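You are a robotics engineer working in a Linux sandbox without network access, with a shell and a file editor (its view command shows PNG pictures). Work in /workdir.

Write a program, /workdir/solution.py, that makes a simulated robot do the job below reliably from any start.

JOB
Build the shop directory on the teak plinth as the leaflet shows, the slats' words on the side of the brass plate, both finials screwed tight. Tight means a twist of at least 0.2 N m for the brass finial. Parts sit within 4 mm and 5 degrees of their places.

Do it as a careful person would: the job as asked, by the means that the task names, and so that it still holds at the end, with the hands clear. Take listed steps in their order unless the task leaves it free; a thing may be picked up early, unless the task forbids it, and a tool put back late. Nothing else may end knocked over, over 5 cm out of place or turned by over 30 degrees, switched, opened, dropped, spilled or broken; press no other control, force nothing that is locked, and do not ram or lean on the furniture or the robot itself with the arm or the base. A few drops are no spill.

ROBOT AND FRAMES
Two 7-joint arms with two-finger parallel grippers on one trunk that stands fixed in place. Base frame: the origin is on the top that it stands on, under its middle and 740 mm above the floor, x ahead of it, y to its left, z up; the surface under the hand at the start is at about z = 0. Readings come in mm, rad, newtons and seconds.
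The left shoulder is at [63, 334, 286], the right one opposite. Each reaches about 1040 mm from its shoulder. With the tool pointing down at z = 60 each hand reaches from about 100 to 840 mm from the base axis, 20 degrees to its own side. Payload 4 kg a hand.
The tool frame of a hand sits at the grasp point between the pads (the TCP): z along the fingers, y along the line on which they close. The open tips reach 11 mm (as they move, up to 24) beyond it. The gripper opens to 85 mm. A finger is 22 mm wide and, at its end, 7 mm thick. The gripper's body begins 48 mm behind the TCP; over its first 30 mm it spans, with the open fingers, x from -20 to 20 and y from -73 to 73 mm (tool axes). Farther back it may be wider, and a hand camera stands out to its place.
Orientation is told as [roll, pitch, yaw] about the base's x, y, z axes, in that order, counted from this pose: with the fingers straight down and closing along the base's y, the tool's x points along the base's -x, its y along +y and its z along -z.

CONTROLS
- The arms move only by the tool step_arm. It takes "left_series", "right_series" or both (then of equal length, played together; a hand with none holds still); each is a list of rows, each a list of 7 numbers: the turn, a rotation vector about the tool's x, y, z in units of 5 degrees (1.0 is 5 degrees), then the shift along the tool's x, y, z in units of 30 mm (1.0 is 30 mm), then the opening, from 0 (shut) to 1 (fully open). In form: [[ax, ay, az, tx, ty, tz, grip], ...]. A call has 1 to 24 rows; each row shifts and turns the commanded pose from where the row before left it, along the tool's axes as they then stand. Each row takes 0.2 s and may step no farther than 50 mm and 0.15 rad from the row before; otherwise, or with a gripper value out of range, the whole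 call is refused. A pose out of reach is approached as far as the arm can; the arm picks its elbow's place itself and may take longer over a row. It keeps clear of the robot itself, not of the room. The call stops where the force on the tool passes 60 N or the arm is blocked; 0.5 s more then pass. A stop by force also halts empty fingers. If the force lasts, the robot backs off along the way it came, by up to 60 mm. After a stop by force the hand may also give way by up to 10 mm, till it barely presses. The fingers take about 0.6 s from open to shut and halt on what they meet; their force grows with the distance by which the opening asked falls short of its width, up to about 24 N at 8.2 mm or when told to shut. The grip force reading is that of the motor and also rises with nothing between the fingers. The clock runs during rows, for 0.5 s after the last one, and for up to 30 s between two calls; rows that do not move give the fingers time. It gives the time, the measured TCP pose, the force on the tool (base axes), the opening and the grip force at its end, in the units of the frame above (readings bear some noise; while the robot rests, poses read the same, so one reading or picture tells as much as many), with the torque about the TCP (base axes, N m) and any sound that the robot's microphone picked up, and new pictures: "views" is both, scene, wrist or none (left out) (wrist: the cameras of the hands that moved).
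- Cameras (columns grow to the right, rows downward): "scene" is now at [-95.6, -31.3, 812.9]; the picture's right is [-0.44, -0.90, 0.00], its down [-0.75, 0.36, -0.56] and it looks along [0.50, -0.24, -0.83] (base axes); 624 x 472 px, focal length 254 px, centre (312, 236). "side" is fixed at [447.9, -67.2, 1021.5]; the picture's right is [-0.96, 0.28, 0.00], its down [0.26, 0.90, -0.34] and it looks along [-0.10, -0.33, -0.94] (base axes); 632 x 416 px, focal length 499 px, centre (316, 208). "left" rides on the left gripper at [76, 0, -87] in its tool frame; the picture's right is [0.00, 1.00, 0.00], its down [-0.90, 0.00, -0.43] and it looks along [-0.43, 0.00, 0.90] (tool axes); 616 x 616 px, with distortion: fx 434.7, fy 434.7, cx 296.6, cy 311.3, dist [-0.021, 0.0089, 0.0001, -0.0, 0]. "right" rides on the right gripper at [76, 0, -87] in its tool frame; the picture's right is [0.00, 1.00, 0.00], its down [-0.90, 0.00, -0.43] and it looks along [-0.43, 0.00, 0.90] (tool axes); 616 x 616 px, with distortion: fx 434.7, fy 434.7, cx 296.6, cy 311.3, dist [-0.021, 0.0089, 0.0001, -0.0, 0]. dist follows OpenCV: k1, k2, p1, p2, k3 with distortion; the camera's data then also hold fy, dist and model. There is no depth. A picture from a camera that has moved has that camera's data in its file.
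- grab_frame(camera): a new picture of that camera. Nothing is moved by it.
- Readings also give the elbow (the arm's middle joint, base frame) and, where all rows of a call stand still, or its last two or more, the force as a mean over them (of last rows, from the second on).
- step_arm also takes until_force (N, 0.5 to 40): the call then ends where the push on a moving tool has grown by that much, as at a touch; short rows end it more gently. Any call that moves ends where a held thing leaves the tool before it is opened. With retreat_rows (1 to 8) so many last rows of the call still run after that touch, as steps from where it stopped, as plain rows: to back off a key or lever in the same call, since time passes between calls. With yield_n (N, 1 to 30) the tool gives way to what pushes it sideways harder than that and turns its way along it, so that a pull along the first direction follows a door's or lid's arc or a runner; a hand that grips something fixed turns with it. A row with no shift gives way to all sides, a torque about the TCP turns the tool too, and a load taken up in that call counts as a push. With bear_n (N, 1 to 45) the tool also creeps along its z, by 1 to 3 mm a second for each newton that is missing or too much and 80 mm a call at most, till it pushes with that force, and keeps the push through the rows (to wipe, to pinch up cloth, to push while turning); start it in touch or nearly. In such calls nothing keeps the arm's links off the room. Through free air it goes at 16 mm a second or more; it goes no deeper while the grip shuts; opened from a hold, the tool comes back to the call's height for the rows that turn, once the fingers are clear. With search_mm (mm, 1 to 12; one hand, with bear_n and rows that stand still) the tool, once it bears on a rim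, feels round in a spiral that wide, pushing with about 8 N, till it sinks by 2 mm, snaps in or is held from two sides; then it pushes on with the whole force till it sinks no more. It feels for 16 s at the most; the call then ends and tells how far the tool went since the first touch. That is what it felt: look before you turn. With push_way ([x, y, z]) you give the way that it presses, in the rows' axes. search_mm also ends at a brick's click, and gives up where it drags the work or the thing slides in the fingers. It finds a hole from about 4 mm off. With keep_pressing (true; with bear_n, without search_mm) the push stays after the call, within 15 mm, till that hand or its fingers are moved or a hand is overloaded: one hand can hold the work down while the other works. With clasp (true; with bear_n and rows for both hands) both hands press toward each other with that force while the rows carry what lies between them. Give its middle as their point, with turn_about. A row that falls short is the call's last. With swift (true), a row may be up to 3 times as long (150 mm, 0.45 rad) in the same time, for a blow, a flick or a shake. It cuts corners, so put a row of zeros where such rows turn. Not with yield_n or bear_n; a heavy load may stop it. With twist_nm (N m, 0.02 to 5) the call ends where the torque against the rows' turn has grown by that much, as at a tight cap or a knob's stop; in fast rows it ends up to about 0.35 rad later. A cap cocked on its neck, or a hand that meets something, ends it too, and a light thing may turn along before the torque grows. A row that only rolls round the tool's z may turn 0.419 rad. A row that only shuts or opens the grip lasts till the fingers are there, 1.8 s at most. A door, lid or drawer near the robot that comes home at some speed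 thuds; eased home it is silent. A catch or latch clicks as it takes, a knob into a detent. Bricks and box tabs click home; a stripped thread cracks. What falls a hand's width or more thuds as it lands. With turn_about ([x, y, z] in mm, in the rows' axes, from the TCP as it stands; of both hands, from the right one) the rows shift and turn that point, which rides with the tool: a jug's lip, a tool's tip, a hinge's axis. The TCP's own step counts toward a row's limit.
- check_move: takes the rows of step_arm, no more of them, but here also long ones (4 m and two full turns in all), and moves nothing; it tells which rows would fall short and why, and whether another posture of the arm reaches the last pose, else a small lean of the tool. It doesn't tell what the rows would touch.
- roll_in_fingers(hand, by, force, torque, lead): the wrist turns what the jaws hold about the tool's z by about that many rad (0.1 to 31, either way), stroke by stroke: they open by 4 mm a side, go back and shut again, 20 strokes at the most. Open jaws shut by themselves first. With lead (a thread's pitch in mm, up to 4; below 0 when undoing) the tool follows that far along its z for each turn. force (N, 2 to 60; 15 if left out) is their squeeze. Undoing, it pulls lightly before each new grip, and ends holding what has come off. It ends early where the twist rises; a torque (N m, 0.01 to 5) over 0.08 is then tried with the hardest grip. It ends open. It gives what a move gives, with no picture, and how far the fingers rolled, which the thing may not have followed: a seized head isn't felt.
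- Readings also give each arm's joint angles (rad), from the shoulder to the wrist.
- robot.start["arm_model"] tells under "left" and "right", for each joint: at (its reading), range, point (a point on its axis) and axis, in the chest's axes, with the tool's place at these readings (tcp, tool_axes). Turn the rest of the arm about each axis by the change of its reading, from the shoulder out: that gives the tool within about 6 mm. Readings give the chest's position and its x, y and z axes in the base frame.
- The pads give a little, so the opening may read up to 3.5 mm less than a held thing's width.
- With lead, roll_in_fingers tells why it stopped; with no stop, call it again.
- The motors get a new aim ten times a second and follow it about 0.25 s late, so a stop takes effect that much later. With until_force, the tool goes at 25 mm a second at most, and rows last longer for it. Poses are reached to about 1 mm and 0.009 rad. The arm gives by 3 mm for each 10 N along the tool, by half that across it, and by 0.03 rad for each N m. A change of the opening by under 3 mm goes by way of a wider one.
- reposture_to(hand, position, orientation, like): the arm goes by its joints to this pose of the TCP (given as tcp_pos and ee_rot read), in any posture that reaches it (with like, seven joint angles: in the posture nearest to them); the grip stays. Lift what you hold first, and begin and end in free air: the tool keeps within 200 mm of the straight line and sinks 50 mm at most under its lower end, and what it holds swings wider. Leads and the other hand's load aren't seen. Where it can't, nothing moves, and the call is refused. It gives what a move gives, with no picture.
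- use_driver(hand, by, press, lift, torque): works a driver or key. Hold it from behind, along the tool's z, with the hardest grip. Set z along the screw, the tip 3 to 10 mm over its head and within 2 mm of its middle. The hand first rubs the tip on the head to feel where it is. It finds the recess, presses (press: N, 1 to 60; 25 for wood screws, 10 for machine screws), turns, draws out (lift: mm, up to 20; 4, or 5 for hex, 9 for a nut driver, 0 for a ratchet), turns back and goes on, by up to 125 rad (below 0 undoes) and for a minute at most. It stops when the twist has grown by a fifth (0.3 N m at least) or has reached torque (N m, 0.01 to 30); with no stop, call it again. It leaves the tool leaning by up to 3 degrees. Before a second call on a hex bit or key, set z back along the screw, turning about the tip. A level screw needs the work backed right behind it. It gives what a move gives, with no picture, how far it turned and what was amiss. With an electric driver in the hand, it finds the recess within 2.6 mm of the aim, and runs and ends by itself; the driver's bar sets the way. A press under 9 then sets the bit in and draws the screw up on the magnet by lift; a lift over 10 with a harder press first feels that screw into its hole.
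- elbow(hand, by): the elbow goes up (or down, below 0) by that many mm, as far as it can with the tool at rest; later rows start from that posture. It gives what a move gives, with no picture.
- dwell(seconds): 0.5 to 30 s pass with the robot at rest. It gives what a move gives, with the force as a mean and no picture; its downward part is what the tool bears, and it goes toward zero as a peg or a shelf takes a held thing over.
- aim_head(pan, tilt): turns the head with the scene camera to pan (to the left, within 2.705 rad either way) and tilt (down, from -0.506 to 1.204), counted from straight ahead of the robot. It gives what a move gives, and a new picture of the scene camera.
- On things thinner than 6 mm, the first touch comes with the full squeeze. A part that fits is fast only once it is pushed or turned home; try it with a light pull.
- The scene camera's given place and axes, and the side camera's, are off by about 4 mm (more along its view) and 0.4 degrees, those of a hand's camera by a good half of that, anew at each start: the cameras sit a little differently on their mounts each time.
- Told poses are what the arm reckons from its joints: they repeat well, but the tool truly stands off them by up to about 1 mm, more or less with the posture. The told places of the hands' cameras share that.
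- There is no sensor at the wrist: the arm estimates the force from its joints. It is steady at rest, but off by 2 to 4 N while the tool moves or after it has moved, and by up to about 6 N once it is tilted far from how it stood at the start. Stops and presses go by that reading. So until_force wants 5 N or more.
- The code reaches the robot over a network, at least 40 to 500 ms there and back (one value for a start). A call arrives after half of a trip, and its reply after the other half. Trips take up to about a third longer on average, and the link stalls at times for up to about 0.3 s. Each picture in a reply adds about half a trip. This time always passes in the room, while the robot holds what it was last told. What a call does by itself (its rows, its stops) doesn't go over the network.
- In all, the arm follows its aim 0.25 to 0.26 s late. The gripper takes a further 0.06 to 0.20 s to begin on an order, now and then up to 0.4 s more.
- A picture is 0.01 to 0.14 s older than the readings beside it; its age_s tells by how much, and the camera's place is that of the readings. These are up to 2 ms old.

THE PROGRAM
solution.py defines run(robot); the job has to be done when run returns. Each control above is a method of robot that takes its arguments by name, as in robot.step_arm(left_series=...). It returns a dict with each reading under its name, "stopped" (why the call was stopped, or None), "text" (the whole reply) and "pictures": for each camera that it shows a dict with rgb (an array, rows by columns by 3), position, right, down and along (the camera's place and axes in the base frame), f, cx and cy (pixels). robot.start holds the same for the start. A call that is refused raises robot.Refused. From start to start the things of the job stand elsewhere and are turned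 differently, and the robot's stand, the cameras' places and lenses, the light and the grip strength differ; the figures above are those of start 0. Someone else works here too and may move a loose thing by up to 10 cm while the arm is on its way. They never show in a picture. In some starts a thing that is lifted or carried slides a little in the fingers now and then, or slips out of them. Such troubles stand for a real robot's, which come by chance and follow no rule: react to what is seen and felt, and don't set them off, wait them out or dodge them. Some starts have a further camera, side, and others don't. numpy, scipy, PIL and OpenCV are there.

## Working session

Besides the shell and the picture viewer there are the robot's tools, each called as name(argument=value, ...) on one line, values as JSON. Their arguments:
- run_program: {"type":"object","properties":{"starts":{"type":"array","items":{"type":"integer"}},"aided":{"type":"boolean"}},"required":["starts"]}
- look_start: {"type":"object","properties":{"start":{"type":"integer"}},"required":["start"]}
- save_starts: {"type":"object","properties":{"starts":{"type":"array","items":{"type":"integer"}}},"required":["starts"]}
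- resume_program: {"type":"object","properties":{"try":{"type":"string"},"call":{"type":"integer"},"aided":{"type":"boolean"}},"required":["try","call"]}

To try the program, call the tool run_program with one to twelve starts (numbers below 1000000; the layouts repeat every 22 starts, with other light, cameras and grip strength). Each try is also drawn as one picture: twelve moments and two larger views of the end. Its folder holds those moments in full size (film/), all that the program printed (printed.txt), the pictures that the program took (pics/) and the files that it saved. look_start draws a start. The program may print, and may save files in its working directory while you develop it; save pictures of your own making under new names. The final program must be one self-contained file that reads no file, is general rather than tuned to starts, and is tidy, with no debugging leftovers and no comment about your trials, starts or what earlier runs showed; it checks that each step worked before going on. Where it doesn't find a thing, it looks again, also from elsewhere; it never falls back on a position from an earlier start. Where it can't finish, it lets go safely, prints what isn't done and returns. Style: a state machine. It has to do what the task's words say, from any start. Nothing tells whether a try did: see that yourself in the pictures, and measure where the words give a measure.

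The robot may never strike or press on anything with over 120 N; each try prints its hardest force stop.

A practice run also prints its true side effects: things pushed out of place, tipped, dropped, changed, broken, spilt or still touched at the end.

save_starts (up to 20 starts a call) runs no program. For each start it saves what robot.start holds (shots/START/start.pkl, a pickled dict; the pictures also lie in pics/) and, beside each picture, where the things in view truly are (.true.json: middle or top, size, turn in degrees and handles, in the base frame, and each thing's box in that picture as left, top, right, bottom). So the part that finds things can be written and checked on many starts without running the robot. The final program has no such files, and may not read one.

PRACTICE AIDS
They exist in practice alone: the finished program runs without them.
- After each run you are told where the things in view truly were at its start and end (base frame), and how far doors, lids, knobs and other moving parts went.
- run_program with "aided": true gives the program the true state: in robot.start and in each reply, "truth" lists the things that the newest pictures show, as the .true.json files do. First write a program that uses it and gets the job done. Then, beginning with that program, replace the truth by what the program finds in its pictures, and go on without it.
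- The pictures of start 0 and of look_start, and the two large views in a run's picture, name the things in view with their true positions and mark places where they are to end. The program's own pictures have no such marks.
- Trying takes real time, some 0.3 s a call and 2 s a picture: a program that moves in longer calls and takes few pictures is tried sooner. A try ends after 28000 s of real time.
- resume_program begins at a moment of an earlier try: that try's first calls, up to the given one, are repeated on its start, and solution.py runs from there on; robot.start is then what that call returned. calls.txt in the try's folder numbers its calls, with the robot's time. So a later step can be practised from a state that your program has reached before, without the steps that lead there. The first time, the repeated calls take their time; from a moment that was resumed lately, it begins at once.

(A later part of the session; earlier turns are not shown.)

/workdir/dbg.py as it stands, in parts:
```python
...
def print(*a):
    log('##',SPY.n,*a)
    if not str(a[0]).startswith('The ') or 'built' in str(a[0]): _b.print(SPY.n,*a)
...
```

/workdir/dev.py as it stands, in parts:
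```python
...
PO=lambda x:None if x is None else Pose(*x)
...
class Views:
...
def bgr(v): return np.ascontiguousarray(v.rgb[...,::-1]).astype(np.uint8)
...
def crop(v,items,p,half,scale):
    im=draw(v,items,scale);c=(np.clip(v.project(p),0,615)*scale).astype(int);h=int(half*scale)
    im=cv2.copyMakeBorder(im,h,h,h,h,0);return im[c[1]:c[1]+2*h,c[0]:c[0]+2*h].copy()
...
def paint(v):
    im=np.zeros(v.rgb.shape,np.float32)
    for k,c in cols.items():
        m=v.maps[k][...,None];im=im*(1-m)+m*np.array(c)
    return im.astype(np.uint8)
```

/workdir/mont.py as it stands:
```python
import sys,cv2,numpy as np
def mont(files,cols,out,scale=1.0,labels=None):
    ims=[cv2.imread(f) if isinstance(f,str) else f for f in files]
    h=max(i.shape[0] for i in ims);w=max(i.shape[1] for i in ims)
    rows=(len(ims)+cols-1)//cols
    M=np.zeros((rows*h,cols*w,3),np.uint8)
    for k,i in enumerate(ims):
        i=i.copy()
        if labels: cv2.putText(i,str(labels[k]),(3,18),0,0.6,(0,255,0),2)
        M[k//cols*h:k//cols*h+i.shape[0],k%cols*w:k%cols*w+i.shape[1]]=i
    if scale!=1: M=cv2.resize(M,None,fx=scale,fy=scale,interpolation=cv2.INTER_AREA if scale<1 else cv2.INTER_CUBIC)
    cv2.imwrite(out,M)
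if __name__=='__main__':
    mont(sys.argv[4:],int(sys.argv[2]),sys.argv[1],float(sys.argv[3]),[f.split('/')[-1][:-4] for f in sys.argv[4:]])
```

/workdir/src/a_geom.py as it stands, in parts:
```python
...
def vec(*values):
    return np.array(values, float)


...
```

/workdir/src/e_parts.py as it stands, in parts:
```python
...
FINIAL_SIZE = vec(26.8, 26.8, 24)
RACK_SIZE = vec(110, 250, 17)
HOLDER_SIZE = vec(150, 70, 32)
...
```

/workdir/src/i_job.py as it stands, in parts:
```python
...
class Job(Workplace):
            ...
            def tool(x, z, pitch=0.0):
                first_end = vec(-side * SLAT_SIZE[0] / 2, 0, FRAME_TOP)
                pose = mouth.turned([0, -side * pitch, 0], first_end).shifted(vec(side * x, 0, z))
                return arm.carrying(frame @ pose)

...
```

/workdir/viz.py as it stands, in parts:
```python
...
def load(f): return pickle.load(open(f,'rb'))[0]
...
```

```bash
cd /workdir && cat src/i_job.py dbg.py mkres.py
```

```text
# ---------------------------------------------------------------- the job

MOST_TROUBLES, MOST_REGRASPS = 8, 10
FINIAL_TORQUE, THREAD_LEAD = 0.3, 1.0


class State(enum.Enum):
    TAKE_STOCK, FIND_PLINTH, CHOOSE, LOCATE, PLAN, REGRASP, FIT, SCREW, RECOVER, LEAVE, DONE = range(11)


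class Job(Workplace):
    """The state machine: each state's method does one step and returns the next state."""

    def __init__(self, robot):
        super().__init__(robot)
        self.part = self.plan = None
        self.stock_taken = False
        self.troubles = self.regrasps = 0

    def run(self):
        state = State.TAKE_STOCK
        while state is not State.DONE:
            try:
                state = getattr(self, "on_" + state.name.lower())()
            except (Trouble, self.robot.Refused) as trouble:
                print(f"Trouble: {trouble}.")
                self.troubles += 1
                state = State.RECOVER if self.troubles <= MOST_TROUBLES else State.LEAVE

    def on_take_stock(self):
        self.take_stock()
        self.stock_taken = True
        return State.FIND_PLINTH

    def on_find_plinth(self):
        views = self.locate(self.plinth)
        if not any(part.fitted for part in self.parts):
            front, back = (self.plinth.plate_share(views, side) for side in (-1, 1))
            if abs(front - back) < 0.15:
                raise Trouble("the brass plate does not show")
            if back > front:
                self.plinth.pose = self.plinth.pose @ Pose(R=HALF_TURN)
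        self.move_fitted_parts()
        return State.CHOOSE

    def on_choose(self):
        part = next((part for part in self.parts if not part.fitted), None)
        if part is not self.part:
            self.part, self.troubles, self.regrasps = part, 0, 0
            if part is self.posts[0] and all(post.pose for post in self.posts):
                part.pose, self.posts[1].pose = sorted((post.pose for post in self.posts),
                                                       key=lambda pose: norm(pose.p - self.right.shoulder))
        return State.LOCATE if part else State.LEAVE

    def on_locate(self):
        part, home = self.part, self.plinth.pose @ self.part.home
        by_home = part.pose and 15 < norm(part.pose.p - home.p) and norm((part.pose.p - home.p)[:2]) < 40
        self.locate(part, home if by_home else None)
        if isinstance(part, Finial) and norm(part.pose.p - home.p) < 10:
            return State.SCREW
        if not self.at_home(part):
            return State.PLAN
        part.fitted = True
        print(f"The {part.name} is in place.")
        return State.CHOOSE

    def on_plan(self):
        part = self.part
        self.plan = self.plan_fitting(part)
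        if self.plan and isinstance(part, Slat) and not part.read:
            self.read_words(part)
            return State.PLAN
        return State.FIT if self.plan else State.REGRASP

    def on_regrasp(self):
        part = self.part
        self.regrasps += 1
        if self.regrasps > MOST_REGRASPS:
            return State.LEAVE
        if not (self.relay(part, [UP]) or isinstance(part, Slat) and self.hand_over(part)
                or self.relay(part, part.halfway_ups) or self.relay(part, [part.pose.top])):
            raise Trouble(f"no hand can get at the {part.name}")
        return State.LOCATE

    def on_fit(self):
        part, (grasp, home) = self.part, self.plan
        self.pick(self.right, part, grasp)
        fit = {Post: self.fit_post, Slat: self.fit_slat, Rail: self.fit_rail, Finial: self.fit_finial}[type(part)]
        return fit(part, home)

    def on_screw(self):
        arm, finial = self.right, self.part
        stud = self.plinth.pose @ finial.home.p
        for _ in range(8):
            arm.move(Pose(at_height(stud, arm.aim.p[2]), arm.aim.R))
            arm.load = None
            stopped = arm.read(self.robot.roll_in_fingers(hand=arm.side, by=31, force=15, torque=FINIAL_TORQUE,
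                                                          lead=THREAD_LEAD))
            arm.aim, arm.grip = arm.pose, arm.opening / FULL_OPENING
            if stopped:
                break
        arm.move(arm.aim.backed(APPROACH))
        if "torque asked for" not in (stopped or ""):
            raise Trouble(f"the {finial.name} did not screw on ({stopped})")
        finial.fitted, finial.pose = True, self.plinth.pose @ finial.home
        print(f"The {finial.name} is tight.")
        return State.CHOOSE

    def on_recover(self):
        for arm in self.arms:
            self.free_hand(arm)
        for slat in self.slats:
            slat.read = False
        return State.FIND_PLINTH if self.stock_taken else State.TAKE_STOCK

    def on_leave(self):
        for step, arm in itertools.product((self.free_hand, self.park), self.arms):
            try:
                step(arm)
            except (Trouble, self.robot.Refused) as trouble:
                print(f"Trouble while leaving: {trouble}.")
        missing = [part.name for part in self.parts if not part.fitted]
        print(f"Not done: {', '.join(missing)}." if missing else "The directory is built.")
        return State.DONE

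    # Steps shared by the states

    def move_fitted_parts(self):
        for part in self.parts:
            if part.fitted:
                part.pose = self.plinth.pose @ part.home

    def at_home(self, part):
        pose = self.plinth.pose.inverse() @ part.pose
        return any(norm(pose.p - home.p) < 3.5 and pose.angle_to(home) < 0.08 for home in part.homes())

    def free_hand(self, arm):
        """Draws a hand back from whatever it was doing, and puts down what it holds."""
        if arm.load:
            arm.move(arm.aim.shifted(UP * 10), stride=10)
            self.set_aside(arm)
        elif self.room.relief().gap(arm.pose @ hand_points(85), 17.5) < 20:
            arm.set_opening(min(max(arm.opening, 20), FULL_OPENING))
            arm.move(arm.aim.backed(40), stride=12)

    def read_words(self, slat):
        self.look_at(slat, slat.pose.p, heading(-slat.pose.R[:, 1]), 0.9, 220, spread=0.8)
        slat.read = True

    def measure_load(self, view):
        """Corrects how the right hand is believed to hold its load, which may slide or swing between the pads."""
        arm = self.right
        across = np.abs(arm.held.R[1]) > 0.9
        sigma = np.r_[np.where(across, 0.3, 2.0), np.where(across, 0.03, 0.004)]
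        pose, share = fit_edges([view], arm.load.held_edges, view.tool @ arm.held, sigma, (10, 6, 3, 2, 2))
        arm.held = view.tool.inverse() @ pose
        view.hide(pose @ corners(arm.load.size + 2))
        return share

    def measure_plinth(self, view):
        pose, share = fit_edges([view], self.plinth.edges(None), self.plinth.pose, (2, 2, 0.5, 0, 0, 0.01))
        if share < 0.3:
            raise Trouble("the plinth is no longer where it was")
        self.plinth.pose = pose

    def let_go_at_home(self, part, home, clear):
        arm = self.right
        arm.let_go()
        part.pose = self.plinth.pose @ home
        arm.move(Pose(at_height(arm.aim.p, clear), arm.aim.R), stride=15)
        return State.LOCATE

    def fit_post(self, post, home):
        arm = self.right
        for miss in ((0, 0), (0, 0), (1.5, 0), (-1.5, 0), (0, 1.5), (0, -1.5)):
            mouth = arm.carrying(self.plinth.pose @ home).shifted(UP * (SOCKET_DEPTH + 3.5))
            to_camera = unit(at_height(mouth.R[:, 0], 0))
            aside = mouth.shifted(-9 * to_camera)
            if norm(arm.aim.p - aside.p) > 30:
                self.travel(arm, aside.shifted(UP * 15))
            arm.move(aside, stride=8)
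            view = arm.look()
            self.measure_load(view)
            self.measure_plinth(view)
            seat = arm.carrying(self.plinth.pose @ home).shifted(0.5 * to_camera)
            mouth = seat.shifted(UP * (SOCKET_DEPTH + 3.5) + self.plinth.pose.R @ [*miss, 0])
            arm.move(mouth, stride=8)
            if arm.push(mouth.shifted(-UP * 9), force=15) < 2:
                if arm.push(seat.shifted(-UP * 5), force=12) < 11:
                    return self.let_go_at_home(post, home, 255)
            arm.push(mouth.shifted(UP * 2))
        raise Trouble(f"the {post.name} does not go into its socket")

    def fit_slat(self, slat, home):
        """Puts the end away from the camera in first and eases that post aside, which makes room for the other."""
        arm = self.right
        side = np.sign(arm.held.inverse().p[0])
        mouth = Pose((0, 0, FRAME_TOP + SLAT_SIZE[2] / 2))
        self.travel(arm, arm.carrying(self.plinth.pose @ mouth.shifted(UP * 32)))
        for _ in range(3):
            view = arm.look()
            self.measure_load(view)
            post = self.plinth.pose @ self.posts[int(side > 0)].home
            seen, share = fit_edges([view], POST_TOP_EDGES, post, (2, 2, 0.3, 0, 0, 0.01), (8, 5, 3, 2, 2))
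            if share < 0.5:
                raise Trouble("the posts are no longer where they were")
            frame = self.plinth.pose.shifted(seen.p - post.p)

            def tool(x, z, pitch=0.0):
                first_end = vec(-side * SLAT_SIZE[0] / 2, 0, FRAME_TOP)
                pose = mouth.turned([0, -side * pitch, 0], first_end).shifted(vec(side * x, 0, z))
                return arm.carrying(frame @ pose)

            arm.move(tool(2.5, 26, 0.055), tool(2.5, 4, 0.055), stride=8)
            arm.move(tool(2.5, -4, 0.055), tool(-1.8, -4, 0.055), tool(-1.8, -4), tool(0, -7), stride=2)
            before = arm.held
            if arm.push(tool(0, -20), force=12) < 3:
                self.measure_load(arm.look())
                if arm.held.angle_to(before) < 0.05:
                    seat = arm.carrying(frame @ home)
                    arm.push(Pose(at_height(seat.p, max(seat.p[2] - 1, 112)), seat.R), force=12, stride=5)
                    return self.let_go_at_home(slat, home, 270)
            arm.move(arm.aim.shifted(UP * 55), stride=8)
        raise Trouble(f"the {slat.name} does not go into the grooves")

    def fit_rail(self, rail, home):
        arm = self.right
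        for miss in ((0, 0), (0, 0), (1.2, 0), (-1.2, 0), (0, 1.2), (0, -1.2)):
            above = arm.carrying(self.plinth.pose @ home).shifted(UP * (STUD_LENGTH + 25))
            self.travel(arm, above)
            view = arm.look()
            self.measure_load(view)
            seat = arm.carrying(self.plinth.pose @ home)
            tips = seat.shifted(UP * (STUD_LENGTH + 3) + self.plinth.pose.R @ [*miss, 0])
            arm.move(tips, stride=8)
            if arm.push(tips.shifted(-UP * 10), force=12) < 2:
                if arm.push(seat.shifted(-UP * 3), force=10) < 6:
                    return self.let_go_at_home(rail, home, 290)
            arm.move(above, stride=8)
        raise Trouble("the top rail does not go over the studs")

    def fit_finial(self, finial, home):
        arm = self.right
        seat = arm.carrying(self.plinth.pose @ home)
        self.travel(arm, seat.shifted(UP * 35))
        arm.look()
        arm.move(seat.shifted(UP * 12), stride=8)
        arm.push(seat.shifted(UP * 2), force=6, stride=2)
        return State.SCREW


def run(robot):
    Job(robot).run()

# ======== development harness (not part of the final program)
import pickle,time,traceback,builtins as _b
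np.set_printoptions(precision=1,suppress=True,linewidth=200)
_log=open('log.txt','w')
def log(*a): _b.print(*a,file=_log,flush=True)
def print(*a):
    log('##',SPY.n,*a)
    if not str(a[0]).startswith('The ') or 'built' in str(a[0]): _b.print(SPY.n,*a)
def show(P): return 'None' if P is None else '%s y%.1f t%.1f %s'%(P.p,math.degrees(P.yaw),math.degrees(P.tilt),''.join('%s%s'%('+' if v>0 else '-',c) for v,c in zip(P.top,'xyz') if v))
class Spy:
    def __init__(s,robot):
        s.r=robot;s.start=robot.start;s.Refused=robot.Refused;s.n=0;s.T=[];s.last=robot.start;s.pics=0
    def __getattr__(s,k):
        f=getattr(s.r,k)
        def g(**a):
            s.n+=1
            try: r=f(**a)
            except s.Refused as e: log('   REFUSED',s.n,k,str(e)[:300]);raise
            if k=='check_move':
                if 'would fall short' in r['text']: log('   no',s.n,r['text'][:170])
                return r
            s.last=r if "time_s" in r else s.last
            if k=='grab_frame': s.T=r.get('truth') or []
            else:
                for line in r['text'].split('\n'):
                    if not line.startswith(('time_s','left_','right_','left joints','right joints','chest','head','stopped in row')): log('   TEXT',s.n,line[:160])
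                if r['stopped']: log('   STOP',s.n,r['stopped'][:90])
            return r
        return g
SAVED=[]
def keep(v,**k):
    SAVED.append(dict(jpg=cv2.imencode('.png',v.rgb.astype(np.uint8))[1],cam=(v.camera.p,v.camera.R),tool=(v.tool.p,v.tool.R),focal=v.focal,centre=v.centre,dist=v.dist,table_hue=v.table_hue,n=SPY.n,truth=SPY.T,**k));v.id=len(SAVED)-1
    with open('views.pkl','ab') as f: pickle.dump(SAVED[-1],f)
    SAVED[-1]=None
def trace(cls,name,before=None,after=None):
    f=getattr(cls,name)
    def g(self,*a,**k):
        if before: before(self,*a,**k)
        r=f(self,*a,**k)
        if after: after(r,self,*a,**k)
        return r
    setattr(cls,name,g)
PP=lambda P:None if P is None else (P.p,P.R)
def _look(v,arm,*a):
    keep(v,side=arm.side,opening=arm.opening,load=arm.load and arm.load.name,held=PP(arm.held),state=JOB.state,part=JOB.part and JOB.part.name,things={t.name:PP(t.pose) for t in JOB.room.things})
    log('   view',v.id,'call',SPY.n,arm.side,arm.pose.p,'lean%.0f roll%.0f'%(math.degrees(arm.pose.lean),math.degrees(arm.roll(arm.pose))))
trace(Arm,'look',after=_look)
def snapshot(job):
    d=dict(things={t.name:(PP(t.pose),getattr(t,'fitted',0),getattr(t,'read',0)) for t in job.room.things},room={k:getattr(job.room,k) for k in('bound','explained','table','air')},
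      arms={a.side:dict(mount=PP(a.mount),hue=a.table_hue,grip=a.grip,load=a.load and a.load.name,held=PP(a.held),ho=a.held_opening,aim=PP(a.aim),shoulder=a.shoulder) for a in job.arms},part=job.part and job.part.name,n=SPY.n,state=job.state)
    d['room']['bound']=d['room']['bound'].astype(np.uint16)
    import zlib
    with open('snaps.pkl','ab') as f: pickle.dump(zlib.compress(pickle.dumps(d)),f)
for _s in State:
    if _s.name!='DONE':
        def _st(job,n=_s.name):
            job.state=n;log('== %s call %d t=%.0f cpu=%.0f %s'%(n,SPY.n,SPY.last['time_s'],time.process_time(),job.part.name if job.part else ''))
            if n in('LOCATE','RECOVER','FIND_PLINTH','REGRASP','PLAN'): snapshot(job)
        trace(Job,'on_'+_s.name.lower(),_st)
def _truth(P):
    t=min(SPY.T,key=lambda t:norm(np.array(t['centre'])-P.p),default=None) if P else None
    return '' if t is None else 'TRUE %s d%s y%.1f t%s'%(t['name'],P.p-t['centre'],t['yaw'],t.get('tilt'))
trace(Workplace,'best_fit',after=lambda P,s,views,t,g:log('  fit',t.name,show(P),'like %.2f'%likeness(views,t,P) if P else '','from',show(g),_truth(P)))
trace(Workplace,'take_stock',after=lambda r,s:[log('  stock',t.name,show(t.pose)) for t in s.room.things])
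trace(Workplace,'survey',lambda s:log('  SURVEY'))
trace(Workplace,'pick',lambda s,a,p,g:log('  pick',a.side,p.name,'grasp',g.p,'lean%.0f'%math.degrees((p.pose@g).lean)),lambda r,s,a,p,g:log('  picked',SPY.n,a.opening))
trace(Workplace,'put_down',lambda s,a,P:log('  put',a.side,show(P),'lean%.0f'%math.degrees(a.carrying(P).lean)))
trace(Arm,'push',after=lambda r,a,g,**k:log('   push',SPY.n,a.pose.p,'short %.1f'%r,'F',np.array(SPY.last[a.side+'_contact_force'])))
def _ml(s,v): s._h=s.right.held
trace(Job,'measure_load',_ml,lambda r,s,v:log('   load share %.2f'%r,'d',(s._h.inverse()@s.right.held).p,np.degrees(rotvec_of(s._h.R.T@s.right.held.R))))
trace(Job,'measure_plinth',after=lambda r,s,v:log('   plinth',show(s.plinth.pose)))
def restore(job,d):
    P=lambda x:None if x is None else Pose(*x)
    by={t.name:t for t in job.room.things}
    for k,(p,f,r) in d['things'].items(): by[k].pose,by[k].fitted,by[k].read=P(p),f,r
    for k,v in d['room'].items(): setattr(job.room,k,v)
    job.room.bound=job.room.bound.astype(np.float32)
    for a in job.arms:
        e=d['arms'][a.side];a.mount,a.table_hue,a.grip,a.load,a.held,a.held_opening,a.aim,a.shoulder=P(e['mount']),e['hue'],e['grip'],by.get(e['load']),P(e['held']),e['ho'],P(e['aim']),e['shoulder']
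    job.part=by.get(d['part']);job.stock_taken=True;SPY.n=d['n']
RESUME=None
def experiment(job): pass
def run(robot):
    global SPY,JOB
    SPY=Spy(robot);JOB=Job(SPY);JOB.state=''
    try:
        if RESUME:
            import zlib,base64
            d=pickle.loads(zlib.decompress(base64.b64decode(RESUME)));restore(JOB,d)
            JOB.on_take_stock=lambda:experiment(JOB) or State[d['state']]
        JOB.run()
    except Exception:
        log(traceback.format_exc());_b.print(traceback.format_exc()[-600:])
    log('END call',SPY.n,'t',SPY.last['time_s'],'cpu',time.process_time())
# usage: mkres.py RUN CALL -> resume.py holding the last snapshot at or before CALL
from dev import *
import base64
d=[d for d in snaps(sys.argv[1]) if d['n']<=int(sys.argv[2])][-1]
open('resume.py','w').write('RESUME=%r\n'%base64.b64encode(zlib.compress(pickle.dumps(d))).decode());print(R(sys.argv[1]),'call',d['n'],d['state'],d['part'])
```

```bash
cd /workdir && cat dev.py t13.py; ls runs; ls start0/pics
```

```text
import glob,pickle,re,zlib,sys,time
for f in sorted(glob.glob('src/*.py')): exec(compile((open('src/a_geom.py').read().split('# ---')[0] if 0 else '')+open(f).read(),f,'exec'))
from mont import mont
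D=math.radians
np.set_printoptions(precision=2,suppress=True,linewidth=170)
def stream(f):
    with open(f,'rb') as h:
        while True:
            try: yield pickle.load(h)
            except EOFError: return
PO=lambda x:None if x is None else Pose(*x)
def mk(d):
    v=View.__new__(View);v.rgb=(cv2.imdecode(d['jpg'],1) if 'jpg' in d else d['rgb']).astype(np.float32);v.camera=Pose(*d['cam']);v.tool=Pose(*d['tool']);v.focal=d['focal'];v.centre=d['centre'];v.dist=d['dist']
    v.table_hue=d.get('table_hue',TABLE_HUE);v.tone=cv2.GaussianBlur(np.log(v.rgb+20),(0,0),0.6);v.free=np.ones(v.rgb.shape[:2],np.float32);v.x=d
    if 'free' in d: v.free=d['free'].astype(np.float32)
    else:
        for c in finger_hulls(d['opening']): v.hide(v.tool@c)
    v.things={k:PO(p) for k,p in d.get('things',{}).items()}
    return v
def R(run): return sorted(glob.glob('runs/%s*'%run))[0]
class Views:
    def __init__(s,run): s.d=list(stream(R(run)+'/views.pkl'))
    def __getitem__(s,i): return [mk(s.d[k]) for k in i] if isinstance(i,(list,tuple,range)) else mk(s.d[i])
    def where(s,**k): return [i for i,d in enumerate(s.d) if all((b in (d[a] or '')) if isinstance(b,str) else d[a]==b for a,b in k.items())]
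def snaps(run): return [pickle.loads(zlib.decompress(z)) for z in stream(R(run)+'/snaps.pkl')]
def bgr(v): return np.ascontiguousarray(v.rgb[...,::-1]).astype(np.uint8)
def draw(view,items,scale=1):
    im=bgr(view)
    if scale!=1: im=cv2.resize(im,None,fx=scale,fy=scale,interpolation=cv2.INTER_CUBIC)
    for E,P in items:
        pts=E.points[E.facing(P.inverse()@view.camera.p)][:,::2].reshape(-1,3) if isinstance(E,Edges) else E
        for uv in view.project(P@pts):
            x,y=np.round((uv+.5)*scale-.5).astype(int)
            if 0<=x<im.shape[1] and 0<=y<im.shape[0]: im[y,x]=(0,255,0)
    return im
def crop(v,items,p,half,scale):
    im=draw(v,items,scale);c=(np.clip(v.project(p),0,615)*scale).astype(int);h=int(half*scale)
    im=cv2.copyMakeBorder(im,h,h,h,h,0);return im[c[1]:c[1]+2*h,c[0]:c[0]+2*h].copy()
class FakeRobot:
    Refused=Trouble
    start=pickle.load(open('shots/0/start.pkl','rb'))
def job_of(d):
    job=Job(FakeRobot());by={t.name:t for t in job.room.things}
    for k,(p,f,r) in d['things'].items(): by[k].pose,by[k].fitted,by[k].read=PO(p),f,r
    for k,v in d['room'].items(): setattr(job.room,k,v)
    job.room.bound=job.room.bound.astype(np.float32)
    for a in job.arms:
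        e=d['arms'][a.side];a.mount,a.table_hue,a.grip,a.load,a.held,a.aim,a.shoulder=PO(e['mount']),e['hue'],e['grip'],by.get(e['load']),PO(e['held']),PO(e['aim']),e['shoulder'];a.pose=a.aim
    job.part=by.get(d['part']);job.by=by;return job
def show(P): return 'None' if P is None else '%s y%.1f t%.1f %s'%(np.round(P.p,1),math.degrees(P.yaw),math.degrees(P.tilt),''.join('%s%s'%('+' if v>0 else '-',c) for v,c in zip(P.top,'xyz') if v))
def mapimg(job):
    h=job.room.relief().layers[0];im=cv2.applyColorMap(np.clip(np.sqrt(h/300)*255,0,255).astype(np.uint8),cv2.COLORMAP_TURBO);im[h>1000]=90
    im[(cv2.resize(job.room.table.astype(np.uint8),None,fx=4,fy=4,interpolation=0)==0)&(h==0)]=200
    return np.ascontiguousarray(im[::-1])
cols=dict(bare=(60,60,60),pine=(120,170,170),teak=(30,70,150),white=(255,255,255),black=(120,0,120),red=(0,0,255),yellow=(0,255,255),green=(0,255,0),blue=(255,0,0),brass=(0,160,255))
def paint(v):
    im=np.zeros(v.rgb.shape,np.float32)
    for k,c in cols.items():
        m=v.maps[k][...,None];im=im*(1-m)+m*np.array(c)
    return im.astype(np.uint8)
from dev import *
for run in sys.argv[1:]:
  for r in sorted(glob.glob('runs/%s*'%run)):
    V=Views(r[5:]);vs=V[V.where(state='TAKE_STOCK')];j=Job(FakeRobot())
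    def sv():
        for v in vs: j.room.absorb(v)
        j.room.outline_table();return vs
    j.survey=sv;t0=time.time();j.take_stock();print(r,'%.0fs'%(time.time()-t0))
    for t in j.room.things: print('  ',t.name,show(t.pose),t.pose and '%.2f'%likeness(vs,t,t.pose))
003_start0
004_start0
005_start0
006_start0
007_start0
007_start14
008_start1
008_start11
008_start12
008_start17
008_start19
008_start2
008_start3
008_start5
008_start7
008_start9
009_start0
010_start0
011_start0
012_start0
013_start2
013_start5
013_start7
013_start9
014_start5
015_start7
016_start5
017_start5
000_left.json
000_left.png
000_right.json
000_right.png
000_scene.json
000_scene.png
000_side.json
000_side.png
```

View /workdir/start0/pics/000_side.png

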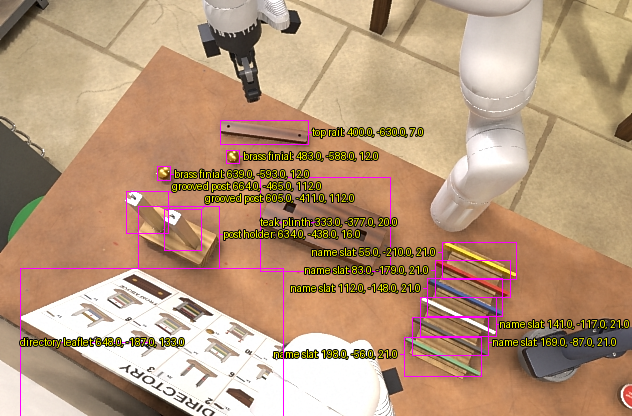

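```bash
cd /workdir && ls runs/017_start5 && python t13.py 017 && cat mont.py && python - <<'E'
from dev import *
V=Views('017')
for i,d in enumerate(V.d): print(i,d['n'],d['side'],d['state'],d['part'],d['load'])
E
```

```text
calls.txt
film
film.png
log.txt
pics
printed.txt
snaps.pkl
solution.py
views.pkl
runs/017_start5 15s
   plinth [ 382.2 -386.2   19.5] y120.6 t0.0 +z 0.83
   slat rack [ 749.8 -520.7    8.5] y51.6 t0.0 +z 0.48
   post holder None None
   first post [ 713.7 -522.7  100. ] y45.8 t0.0 +z 0.76
   second post [ 655.9 -466.2  100. ] y48.3 t0.0 +z 0.75
   blue slat [  85.1 -116.6   21. ] y140.7 t0.0 +z 0.55
   yellow slat [  33.1 -185.5   21. ] y140.2 t0.0 +z 0.71
   green slat [162.8 -17.6  21. ] y141.7 t0.0 +z 0.44
   white slat [ 921.2 -584.6    3. ] y159.3 t0.0 -y 0.33
   red slat [  50.  -155.6   21. ] y141.6 t0.0 +z 0.24
   black slat [ 875.5 -626.1   21. ] y94.4 t0.0 +z 0.21
   top rail [ 415.4 -684.8    7. ] y118.6 t0.0 +z 0.85
   first finial [ 502.7 -586.1   12. ] y-36.5 t0.0 +z 0.86
   second finial [ 535.2 -532.5   12. ] y21.3 t0.0 +z 0.85
import sys,cv2,numpy as np
def mont(files,cols,out,scale=1.0,labels=None):
    ims=[cv2.imread(f) if isinstance(f,str) else f for f in files]
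    h=max(i.shape[0] for i in ims);w=max(i.shape[1] for i in ims)
    rows=(len(ims)+cols-1)//cols
    M=np.zeros((rows*h,cols*w,3),np.uint8)
    for k,i in enumerate(ims):
        i=i.copy()
        if labels: cv2.putText(i,str(labels[k]),(3,18),0,0.6,(0,255,0),2)
        M[k//cols*h:k//cols*h+i.shape[0],k%cols*w:k%cols*w+i.shape[1]]=i
    if scale!=1: M=cv2.resize(M,None,fx=scale,fy=scale,interpolation=cv2.INTER_AREA if scale<1 else cv2.INTER_CUBIC)
    cv2.imwrite(out,M)
if __name__=='__main__':
    mont(sys.argv[4:],int(sys.argv[2]),sys.argv[1],float(sys.argv[3]),[f.split('/')[-1][:-4] for f in sys.argv[4:]])
0 3 left TAKE_STOCK None None
1 21 right TAKE_STOCK None None
2 21 right TAKE_STOCK None None
3 21 right TAKE_STOCK None None
4 21 right TAKE_STOCK None None
5 21 right TAKE_STOCK None None
6 26 right FIND_PLINTH None None
7 30 right FIND_PLINTH None None
8 33 right LOCATE first post None
9 36 right LOCATE first post None
10 40 right FIT first post None
11 49 right FIT first post first post
12 55 right FIT first post first post
13 61 right FIT first post first post
14 70 right LOCATE first post None
15 73 right LOCATE first post None
16 77 right LOCATE second post None
17 80 right LOCATE second post None
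18 85 right FIT second post None
19 95 right FIT second post second post
20 104 right LOCATE second post None
21 107 right LOCATE second post None
22 112 left LOCATE blue slat None
23 117 left LOCATE blue slat None
24 129 left REGRASP blue slat None
25 149 right LOCATE blue slat None
26 153 right LOCATE blue slat None
27 161 left PLAN blue slat None
28 168 right FIT blue slat None
29 177 right FIT blue slat blue slat
30 181 right FIT blue slat blue slat
31 183 right FIT blue slat blue slat
32 187 right FIT blue slat blue slat
33 189 right FIT blue slat blue slat
34 193 right FIT blue slat blue slat
35 207 right FIND_PLINTH blue slat None
36 211 right FIND_PLINTH blue slat None
37 217 left LOCATE blue slat None
38 223 left LOCATE blue slat None
39 230 left REGRASP blue slat None
40 245 left LOCATE blue slat None
41 251 left LOCATE blue slat None
42 258 left REGRASP blue slat None
43 273 left LOCATE blue slat None
44 279 left LOCATE blue slat None
45 286 left REGRASP blue slat None
46 301 left LOCATE blue slat None
47 307 left LOCATE blue slat None
48 314 left REGRASP blue slat None
49 337 right LOCATE blue slat None
50 341 right LOCATE blue slat None
51 347 right PLAN blue slat None
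52 351 right FIT blue slat None
53 360 right FIT blue slat blue slat
54 364 right FIT blue slat blue slat
55 372 right LOCATE blue slat None
56 375 right LOCATE blue slat None
57 378 right FIND_PLINTH blue slat None
58 382 right FIND_PLINTH blue slat None
59 386 right LOCATE blue slat None
60 390 right LOCATE blue slat None
61 394 right FIND_PLINTH blue slat None
62 398 right FIND_PLINTH blue slat None
63 402 right LOCATE blue slat None
64 407 right LOCATE blue slat None
65 415 right FIND_PLINTH blue slat None
66 419 right FIND_PLINTH blue slat None
67 423 right LOCATE blue slat None
68 428 right LOCATE blue slat None
69 433 right FIND_PLINTH blue slat None
70 437 right FIND_PLINTH blue slat None
71 441 right LOCATE blue slat None
72 446 right LOCATE blue slat None
73 451 right FIND_PLINTH blue slat None
74 455 right FIND_PLINTH blue slat None
75 459 right LOCATE blue slat None
76 464 right LOCATE blue slat None
```

```bash
cd /workdir && python - <<'E'
from dev import *
V=Views('017');vs=V[range(6)]
mont([bgr(v) for v in vs]+[paint(v) for v in vs],6,'tmp/a.png',0.5)
E
```

```text
(no output)
```

View /workdir/tmp/a.png

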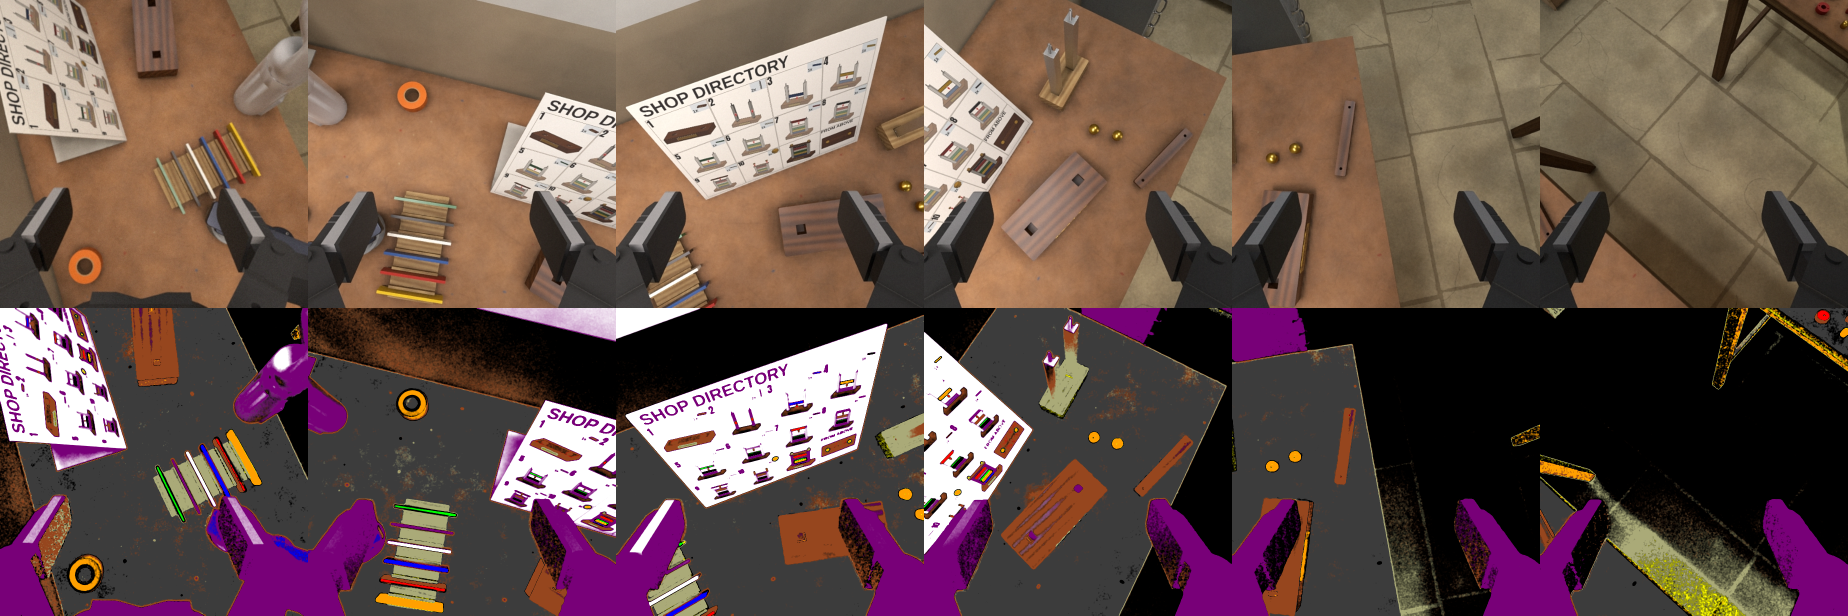

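```bash
cd /workdir && sed -i 's/^RACK_SIZE = vec(110, 250, 17)/RACK_SIZE = vec(250, 110, 17)/' src/e_parts.py && python t13.py 017 && python - <<'E'
from dev import *
V=Views('017');vs=V[[22,23,25,26,27,51,55,56]]
mont([bgr(v) for v in vs],4,'tmp/a.png',0.75)
E
```

```text
runs/017_start5 6s
   plinth [ 382.2 -386.2   19.5] y120.6 t0.0 +z 0.83
   slat rack [  99.6 -101.     8.5] y50.9 t0.0 +z 0.60
   post holder [ 699.2 -502.5   16. ] y138.8 t0.0 +z 0.79
   first post [ 713.  -522.1  100. ] y44.4 t0.0 +z 0.76
   second post [ 656.1 -466.3  100. ] y45.6 t0.0 +z 0.75
   blue slat [  84.5 -116.8   21. ] y140.6 t0.0 +z 0.55
   yellow slat [  34.3 -186.7   21. ] y140.6 t0.0 +z 0.72
   green slat [162.9 -16.8  21. ] y140.8 t0.0 +z 0.43
   white slat [107.8 -83.9  21. ] y142.5 t0.0 +z 0.60
   red slat [  54.2 -159.    21. ] y141.3 t0.0 +z 0.25
   black slat [136.6 -51.9  21. ] y141.6 t0.0 +z 0.49
   top rail [ 415.4 -684.8    7. ] y118.6 t0.0 +z 0.85
   first finial [ 502.7 -586.1   12. ] y-36.5 t0.0 +z 0.86
   second finial [ 535.2 -532.5   12. ] y21.3 t0.0 +z 0.85
```

View /workdir/tmp/a.png

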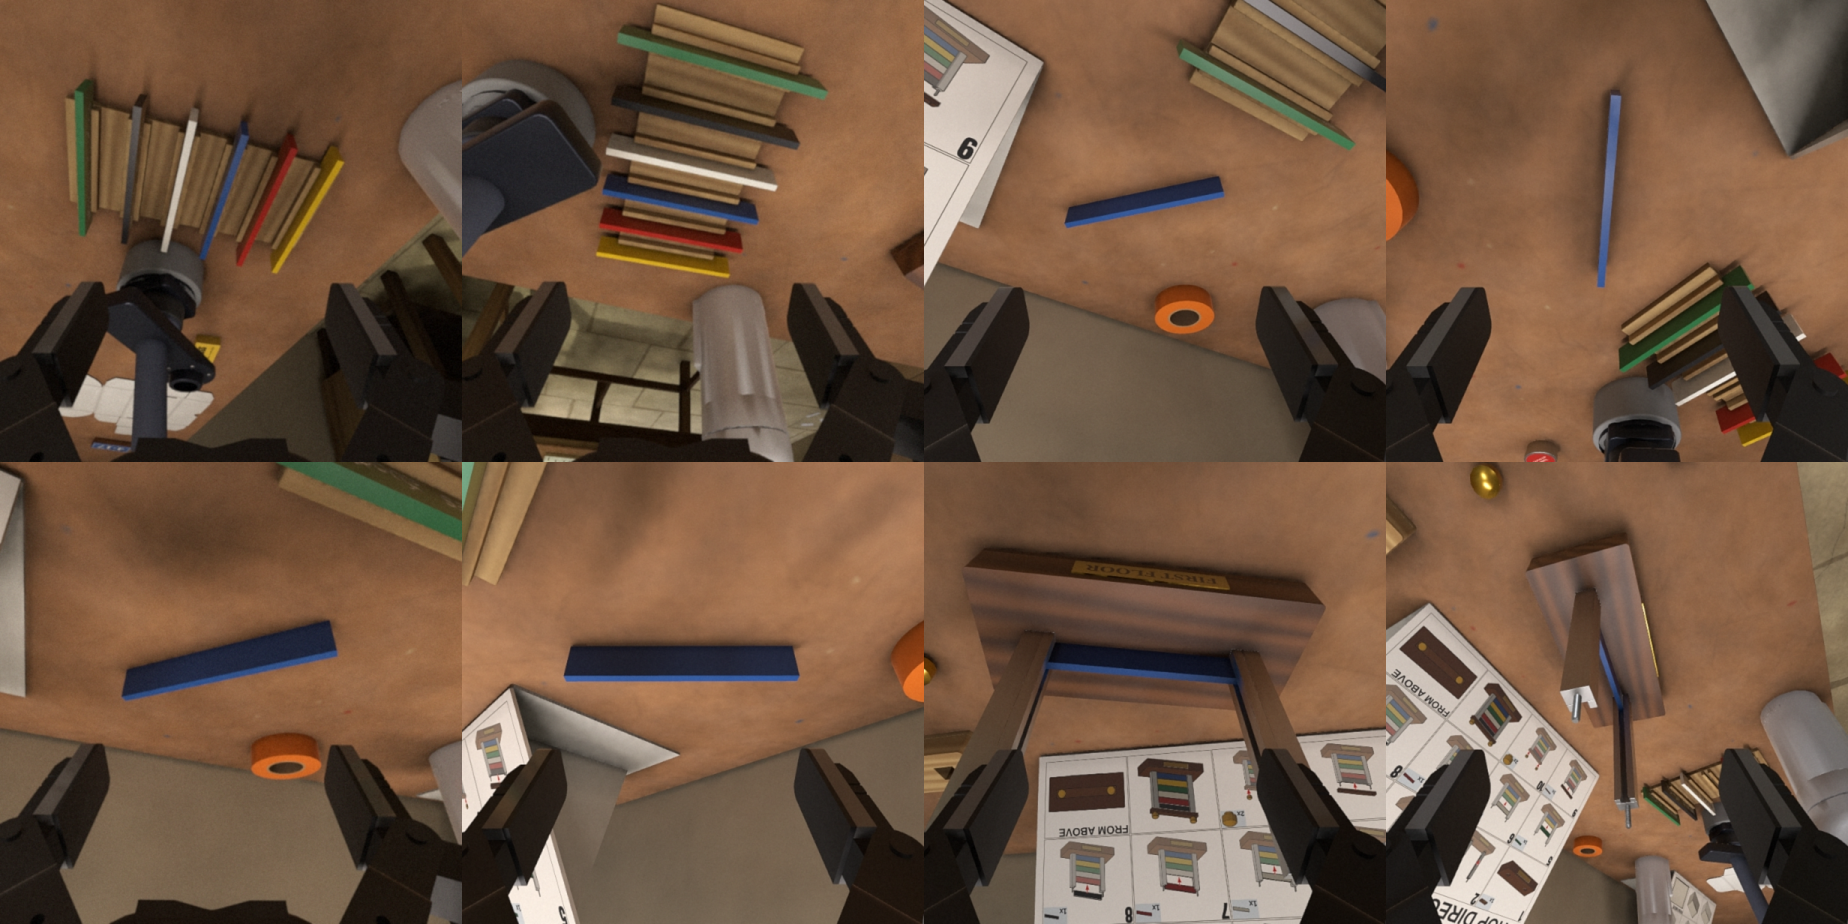

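```bash
cd /workdir && python - <<'E'
import json,glob,numpy as np
for s in range(22):
    f=glob.glob('shots/%d/pics/*true.json'%s)
    T={}
    for x in f:
        d=json.load(open(x))
        d=d if isinstance(d,list) else d.get('things',d)
        for t in d: T[(t['name'],tuple(np.round(t.get('centre',t.get('top')))))]=t
    print(s,[(round(t['yaw'])) for k,t in T.items() if 'slat'==k[0][-4:]],[round(t['yaw']) for k,t in T.items() if 'plinth' in k[0]],sorted(set(k[0] for k in T)-{'name slat','teak plinth','grooved post','brass finial','top rail','post holder','directory leaflet','slat rack'}))
E
ls runs/013_start5 runs/014_start5 runs/014_start5/film
```

```text
0 [-43, -43, -43, -43, -43, -43] [-39] []
1 [-104, -104, -104, -104, -104, -104] [-80] ['reflective tape roll']
2 [-50, -50, -50, -50, -50, -50] [-26] ['slat holder']
3 [-39, -39, -39, -39, -39, -39] [-43] []
4 [-81, -81, -81, -81, -81, -81] [-28] []
5 [-39, -39, -39, -39, -39, -39] [-60] []
6 [-54, -54, -54, -54, -54, -54] [-57] []
7 [-43, -43, -43, -43, -43, -43] [-40] []
8 [-39, -39, -39, -39, -39, -39] [-38] ['slat holder']
9 [-39, -39, -39, -39, -39, -39] [-16] []
10 [-38, -38, -38, -38, -38, -38] [-55] ['slat holder']
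11 [-52, -52, -52, -52, -52, -52] [-56] []
12 [-39, -39, -39, -39, -39, -39] [-72] []
13 [-12, -12, -12, -12, -12, -12] [-38] []
14 [-94, -94, -94, -94, -94, -94] [-79] ['reflective tape roll']
15 [-46, -46, -46, -46, -46, -46] [-24] []
16 [-33, -33, -33, -33, -33, -33] [-32] []
17 [-31, -31, -31, -31, -31, -31] [-13] []
18 [-35, -35, -35, -35, -35, -35] [-46] []
19 [-102, -102, -102, -102, -102, -102] [-78] ['reflective tape roll']
20 [-12, -12, -12, -12, -12, -12] [-37] []
21 [-37, -37, -37, -37, -37, -37] [-42] []
runs/013_start5:
calls.txt
film
film.png
log.txt
pics
printed.txt
solution.py
views.pkl

runs/014_start5:
calls.txt
film
film.png
log.txt
pics
printed.txt
solution.py
views.pkl

runs/014_start5/film:
00_0s.png
01_23s.png
02_60s.png
03_89s.png
04_117s.png
05_153s.png
06_214s.png
07_268s.png
08_334s.png
09_412s.png
10_676s.png
11_811s.png
```

```bash
cd /workdir && sed -n 1,200p runs/017_start5/log.txt | grep -v '   no ' | sed -n 28,100p | cut -c1-170; python - <<'E'
from dev import *
V=Views('017');ims=[]
for v in V[[11,12,13,19]]:
    held=PO(v.x['held']);P=v.tool@held
    ims.append(bgr(v))
for v in V[[11,12,13,19]]:
    held=PO(v.x['held']);P=v.tool@held
    ims.append(np.clip(crop(v,[],P@vec(0,0,-94),77,4)*1.8,0,255).astype(np.uint8))
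mont(ims,4,'tmp/a.png',0.75)
E
```

```text
== LOCATE call 30 t=62 cpu=20 first post
   view 8 call 33 right [ 650.3 -452.8  259.9] lean6 roll-53
   view 9 call 36 right [ 645.1 -475.5  261.3] lean6 roll53
  fit first post [ 658.  -467.5  100.6] y-44.2 t0.0 +z like 0.64 from [ 655.9 -466.2  100. ] y48.3 t0.0 +z TRUE grooved post d[ -0.    0.5 -11.4] y-44.0 t0
== PLAN call 36 t=72 cpu=20 first post
== FIT call 37 t=72 cpu=20 first post
  pick right first post grasp [ 0.  0. 80.] lean0
   view 10 call 40 right [ 657.2 -467.4  240.2] lean0 roll58
   push 43 [ 657.9 -467.1  180.7] short 0.1 F [-0.1  1.4  1.4]
  picked 45 22.0
   view 11 call 49 right [ 336.8 -320.8  224.8] lean0 roll27
   load share 0.77 d [ 0.  -2.8 -2.6] [-1.1  0.  -0. ]
   plinth [ 380.1 -387.1   19. ] y-60.2 t0.0 +z
   push 51 [ 343.1 -317.5  209.4] short -0.2 F [ 2.4  2.4 20.8]
   STOP 52 stopped in row 5 (right hand): the force on the tool changed by as much as was asked; the 
   push 52 [ 343.3 -317.1  202.7] short 23.2 F [ 0.   1.8 -1.5]
   push 53 [ 342.2 -318.1  220.7] short -0.1 F [ 0.1  1.2 -2.7]
   view 12 call 55 right [ 334.  -322.6  218.6] lean1 roll28
   load share 0.67 d [ 0.1 -4.2  0.1] [-2.7 -0.1  0. ]
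   plinth [ 380.4 -386.9   18.8] y-60.2 t0.0 +z
   push 57 [ 342.9 -317.3  210. ] short 0.4 F [-0.5  1.9 -1.2]
   STOP 58 stopped in row 6 (right hand): the force on the tool changed by as much as was asked; the 
   push 58 [ 343.3 -316.9  201.4] short 21.9 F [ 0.9  0.3 -1.5]
   push 59 [ 342.1 -317.8  220.2] short 0.3 F [-0.7  1.3 -2.4]
   view 13 call 61 right [ 333.7 -322.2  218.3] lean3 roll29
   load share 0.77 d [ 0.  -1.7  2. ] [-2.7  0.   0. ]
   plinth [ 380.4 -387.1   18.9] y-60.2 t0.0 +z
   push 63 [ 341.9 -320.3  207.7] short 0.0 F [-0.3  1.7 -1.4]
   push 64 [ 341.1 -318.7  177.7] short 0.1 F [ 0.1  1.2 -1. ]
== LOCATE call 66 t=119 cpu=21 first post
   view 14 call 70 right [ 332.7 -307.   262.8] lean6 roll-52
   view 15 call 73 right [ 333.2 -331.2  262.1] lean6 roll52
  fit first post [ 341.5 -318.2  103.2] y-60.2 t0.0 +z like 0.72 from [ 341.2 -318.5  101.8] y-60.2 t0.0 +z TRUE grooved post d[ -0.5  -0.2 -11.8] y-60.0 t0
## 73 The first post is in place.
== CHOOSE call 73 t=130 cpu=21 first post
== LOCATE call 73 t=130 cpu=21 second post
   view 16 call 77 right [ 704.1 -496.9  257.3] lean5 roll-59
   view 17 call 80 right [ 692.  -540.   256.7] lean5 roll58
  fit second post [ 715.3 -523.1  100.2] y-44.2 t0.0 +z like 0.72 from [ 713.7 -522.7  100. ] y45.8 t0.0 +z TRUE grooved post d[ -0.7  -0.1 -11.8] y-44.0 t0
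== PLAN call 80 t=143 cpu=22 second post
== FIT call 81 t=143 cpu=22 second post
  pick right second post grasp [ 0.  0. 80.] lean0
   view 18 call 85 right [ 715.4 -523.1  241.3] lean0 roll-118
   push 88 [ 714.9 -523.   179.6] short -0.6 F [-1.   1.7  0.5]
  picked 90 22.0
   view 19 call 95 right [ 411.8 -460.8  215.5] lean0 roll50
   load share 0.93 d [ 0.2  1.  -1. ] [-0.2 -0.3 -0. ]
   plinth [ 380.5 -386.2   19.3] y-60.2 t0.0 +z
   push 97 [ 420.6 -453.6  208.6] short 0.4 F [ 0.4  2.1 -1.5]
   STOP 98 stopped in row 11 (right hand): the force on the tool changed by as much as was asked; the
   push 98 [ 421.1 -453.8  182.9] short 4.7 F [-1.3  0.1 -0.6]
== LOCATE call 100 t=181 cpu=22 second post
   view 20 call 104 right [ 415.5 -440.3  262.5] lean6 roll-53
   view 21 call 107 right [ 407.6 -463.3  262.8] lean6 roll52
  fit second post [ 420.6 -454.9  103.4] y119.4 t0.0 +z like 0.77 from [ 419.8 -454.8  102.2] y119.8 t0.0 +z TRUE grooved post d[ -0.4   0.1 -11.6] y120.0 t0
## 107 The second post is in place.
== CHOOSE call 107 t=193 cpu=22 second post
== LOCATE call 107 t=193 cpu=22 blue slat
   view 22 call 112 left [ 167.5 -153.8  209.9] lean18 roll47
   view 23 call 117 left [123.9 -35.  209.9] lean18 roll136
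  fit blue slat [  85.  -118.3   21.1] y140.9 t13.2 +z like 0.86 from [  85.1 -116.6   21. ] y140.7 t0.0 +z TRUE name slat d[-1.  -2.3  0.1] y-39.0 t0
== PLAN call 117 t=211 cpu=23 blue slat
== REGRASP call 119 t=217 cpu=23 blue slat
  pick left blue slat grasp [-68.2  -0.   15.7] lean40
   view 24 call 129 left [ 175.4 -173.2   82.8] lean40 roll24
   push 132 [ 140.  -159.    37.2] short 0.6 F [ 0.2 -1.8  0. ]
  picked 134 6.1
  put left [275.  55.  13.] y0.0 t0.0 +z lean38
   push 139 [207.6  54.2  29.7] short 2.0 F [-2.  -1.9  7.1]
   TEXT 141 left hand out of reach, approached as far as the arm can: row 7 (row 7: the arm would meet the robot's body; short by 7.0 mm and 0.0 rad)
== LOCATE call 141 t=256 cpu=25 blue slat
   view 25 call 149 right [253.  -32.5 200.7] lean17 roll-156
   view 26 call 153 right [299.5  56.7 159. ] lean6 roll-51
```

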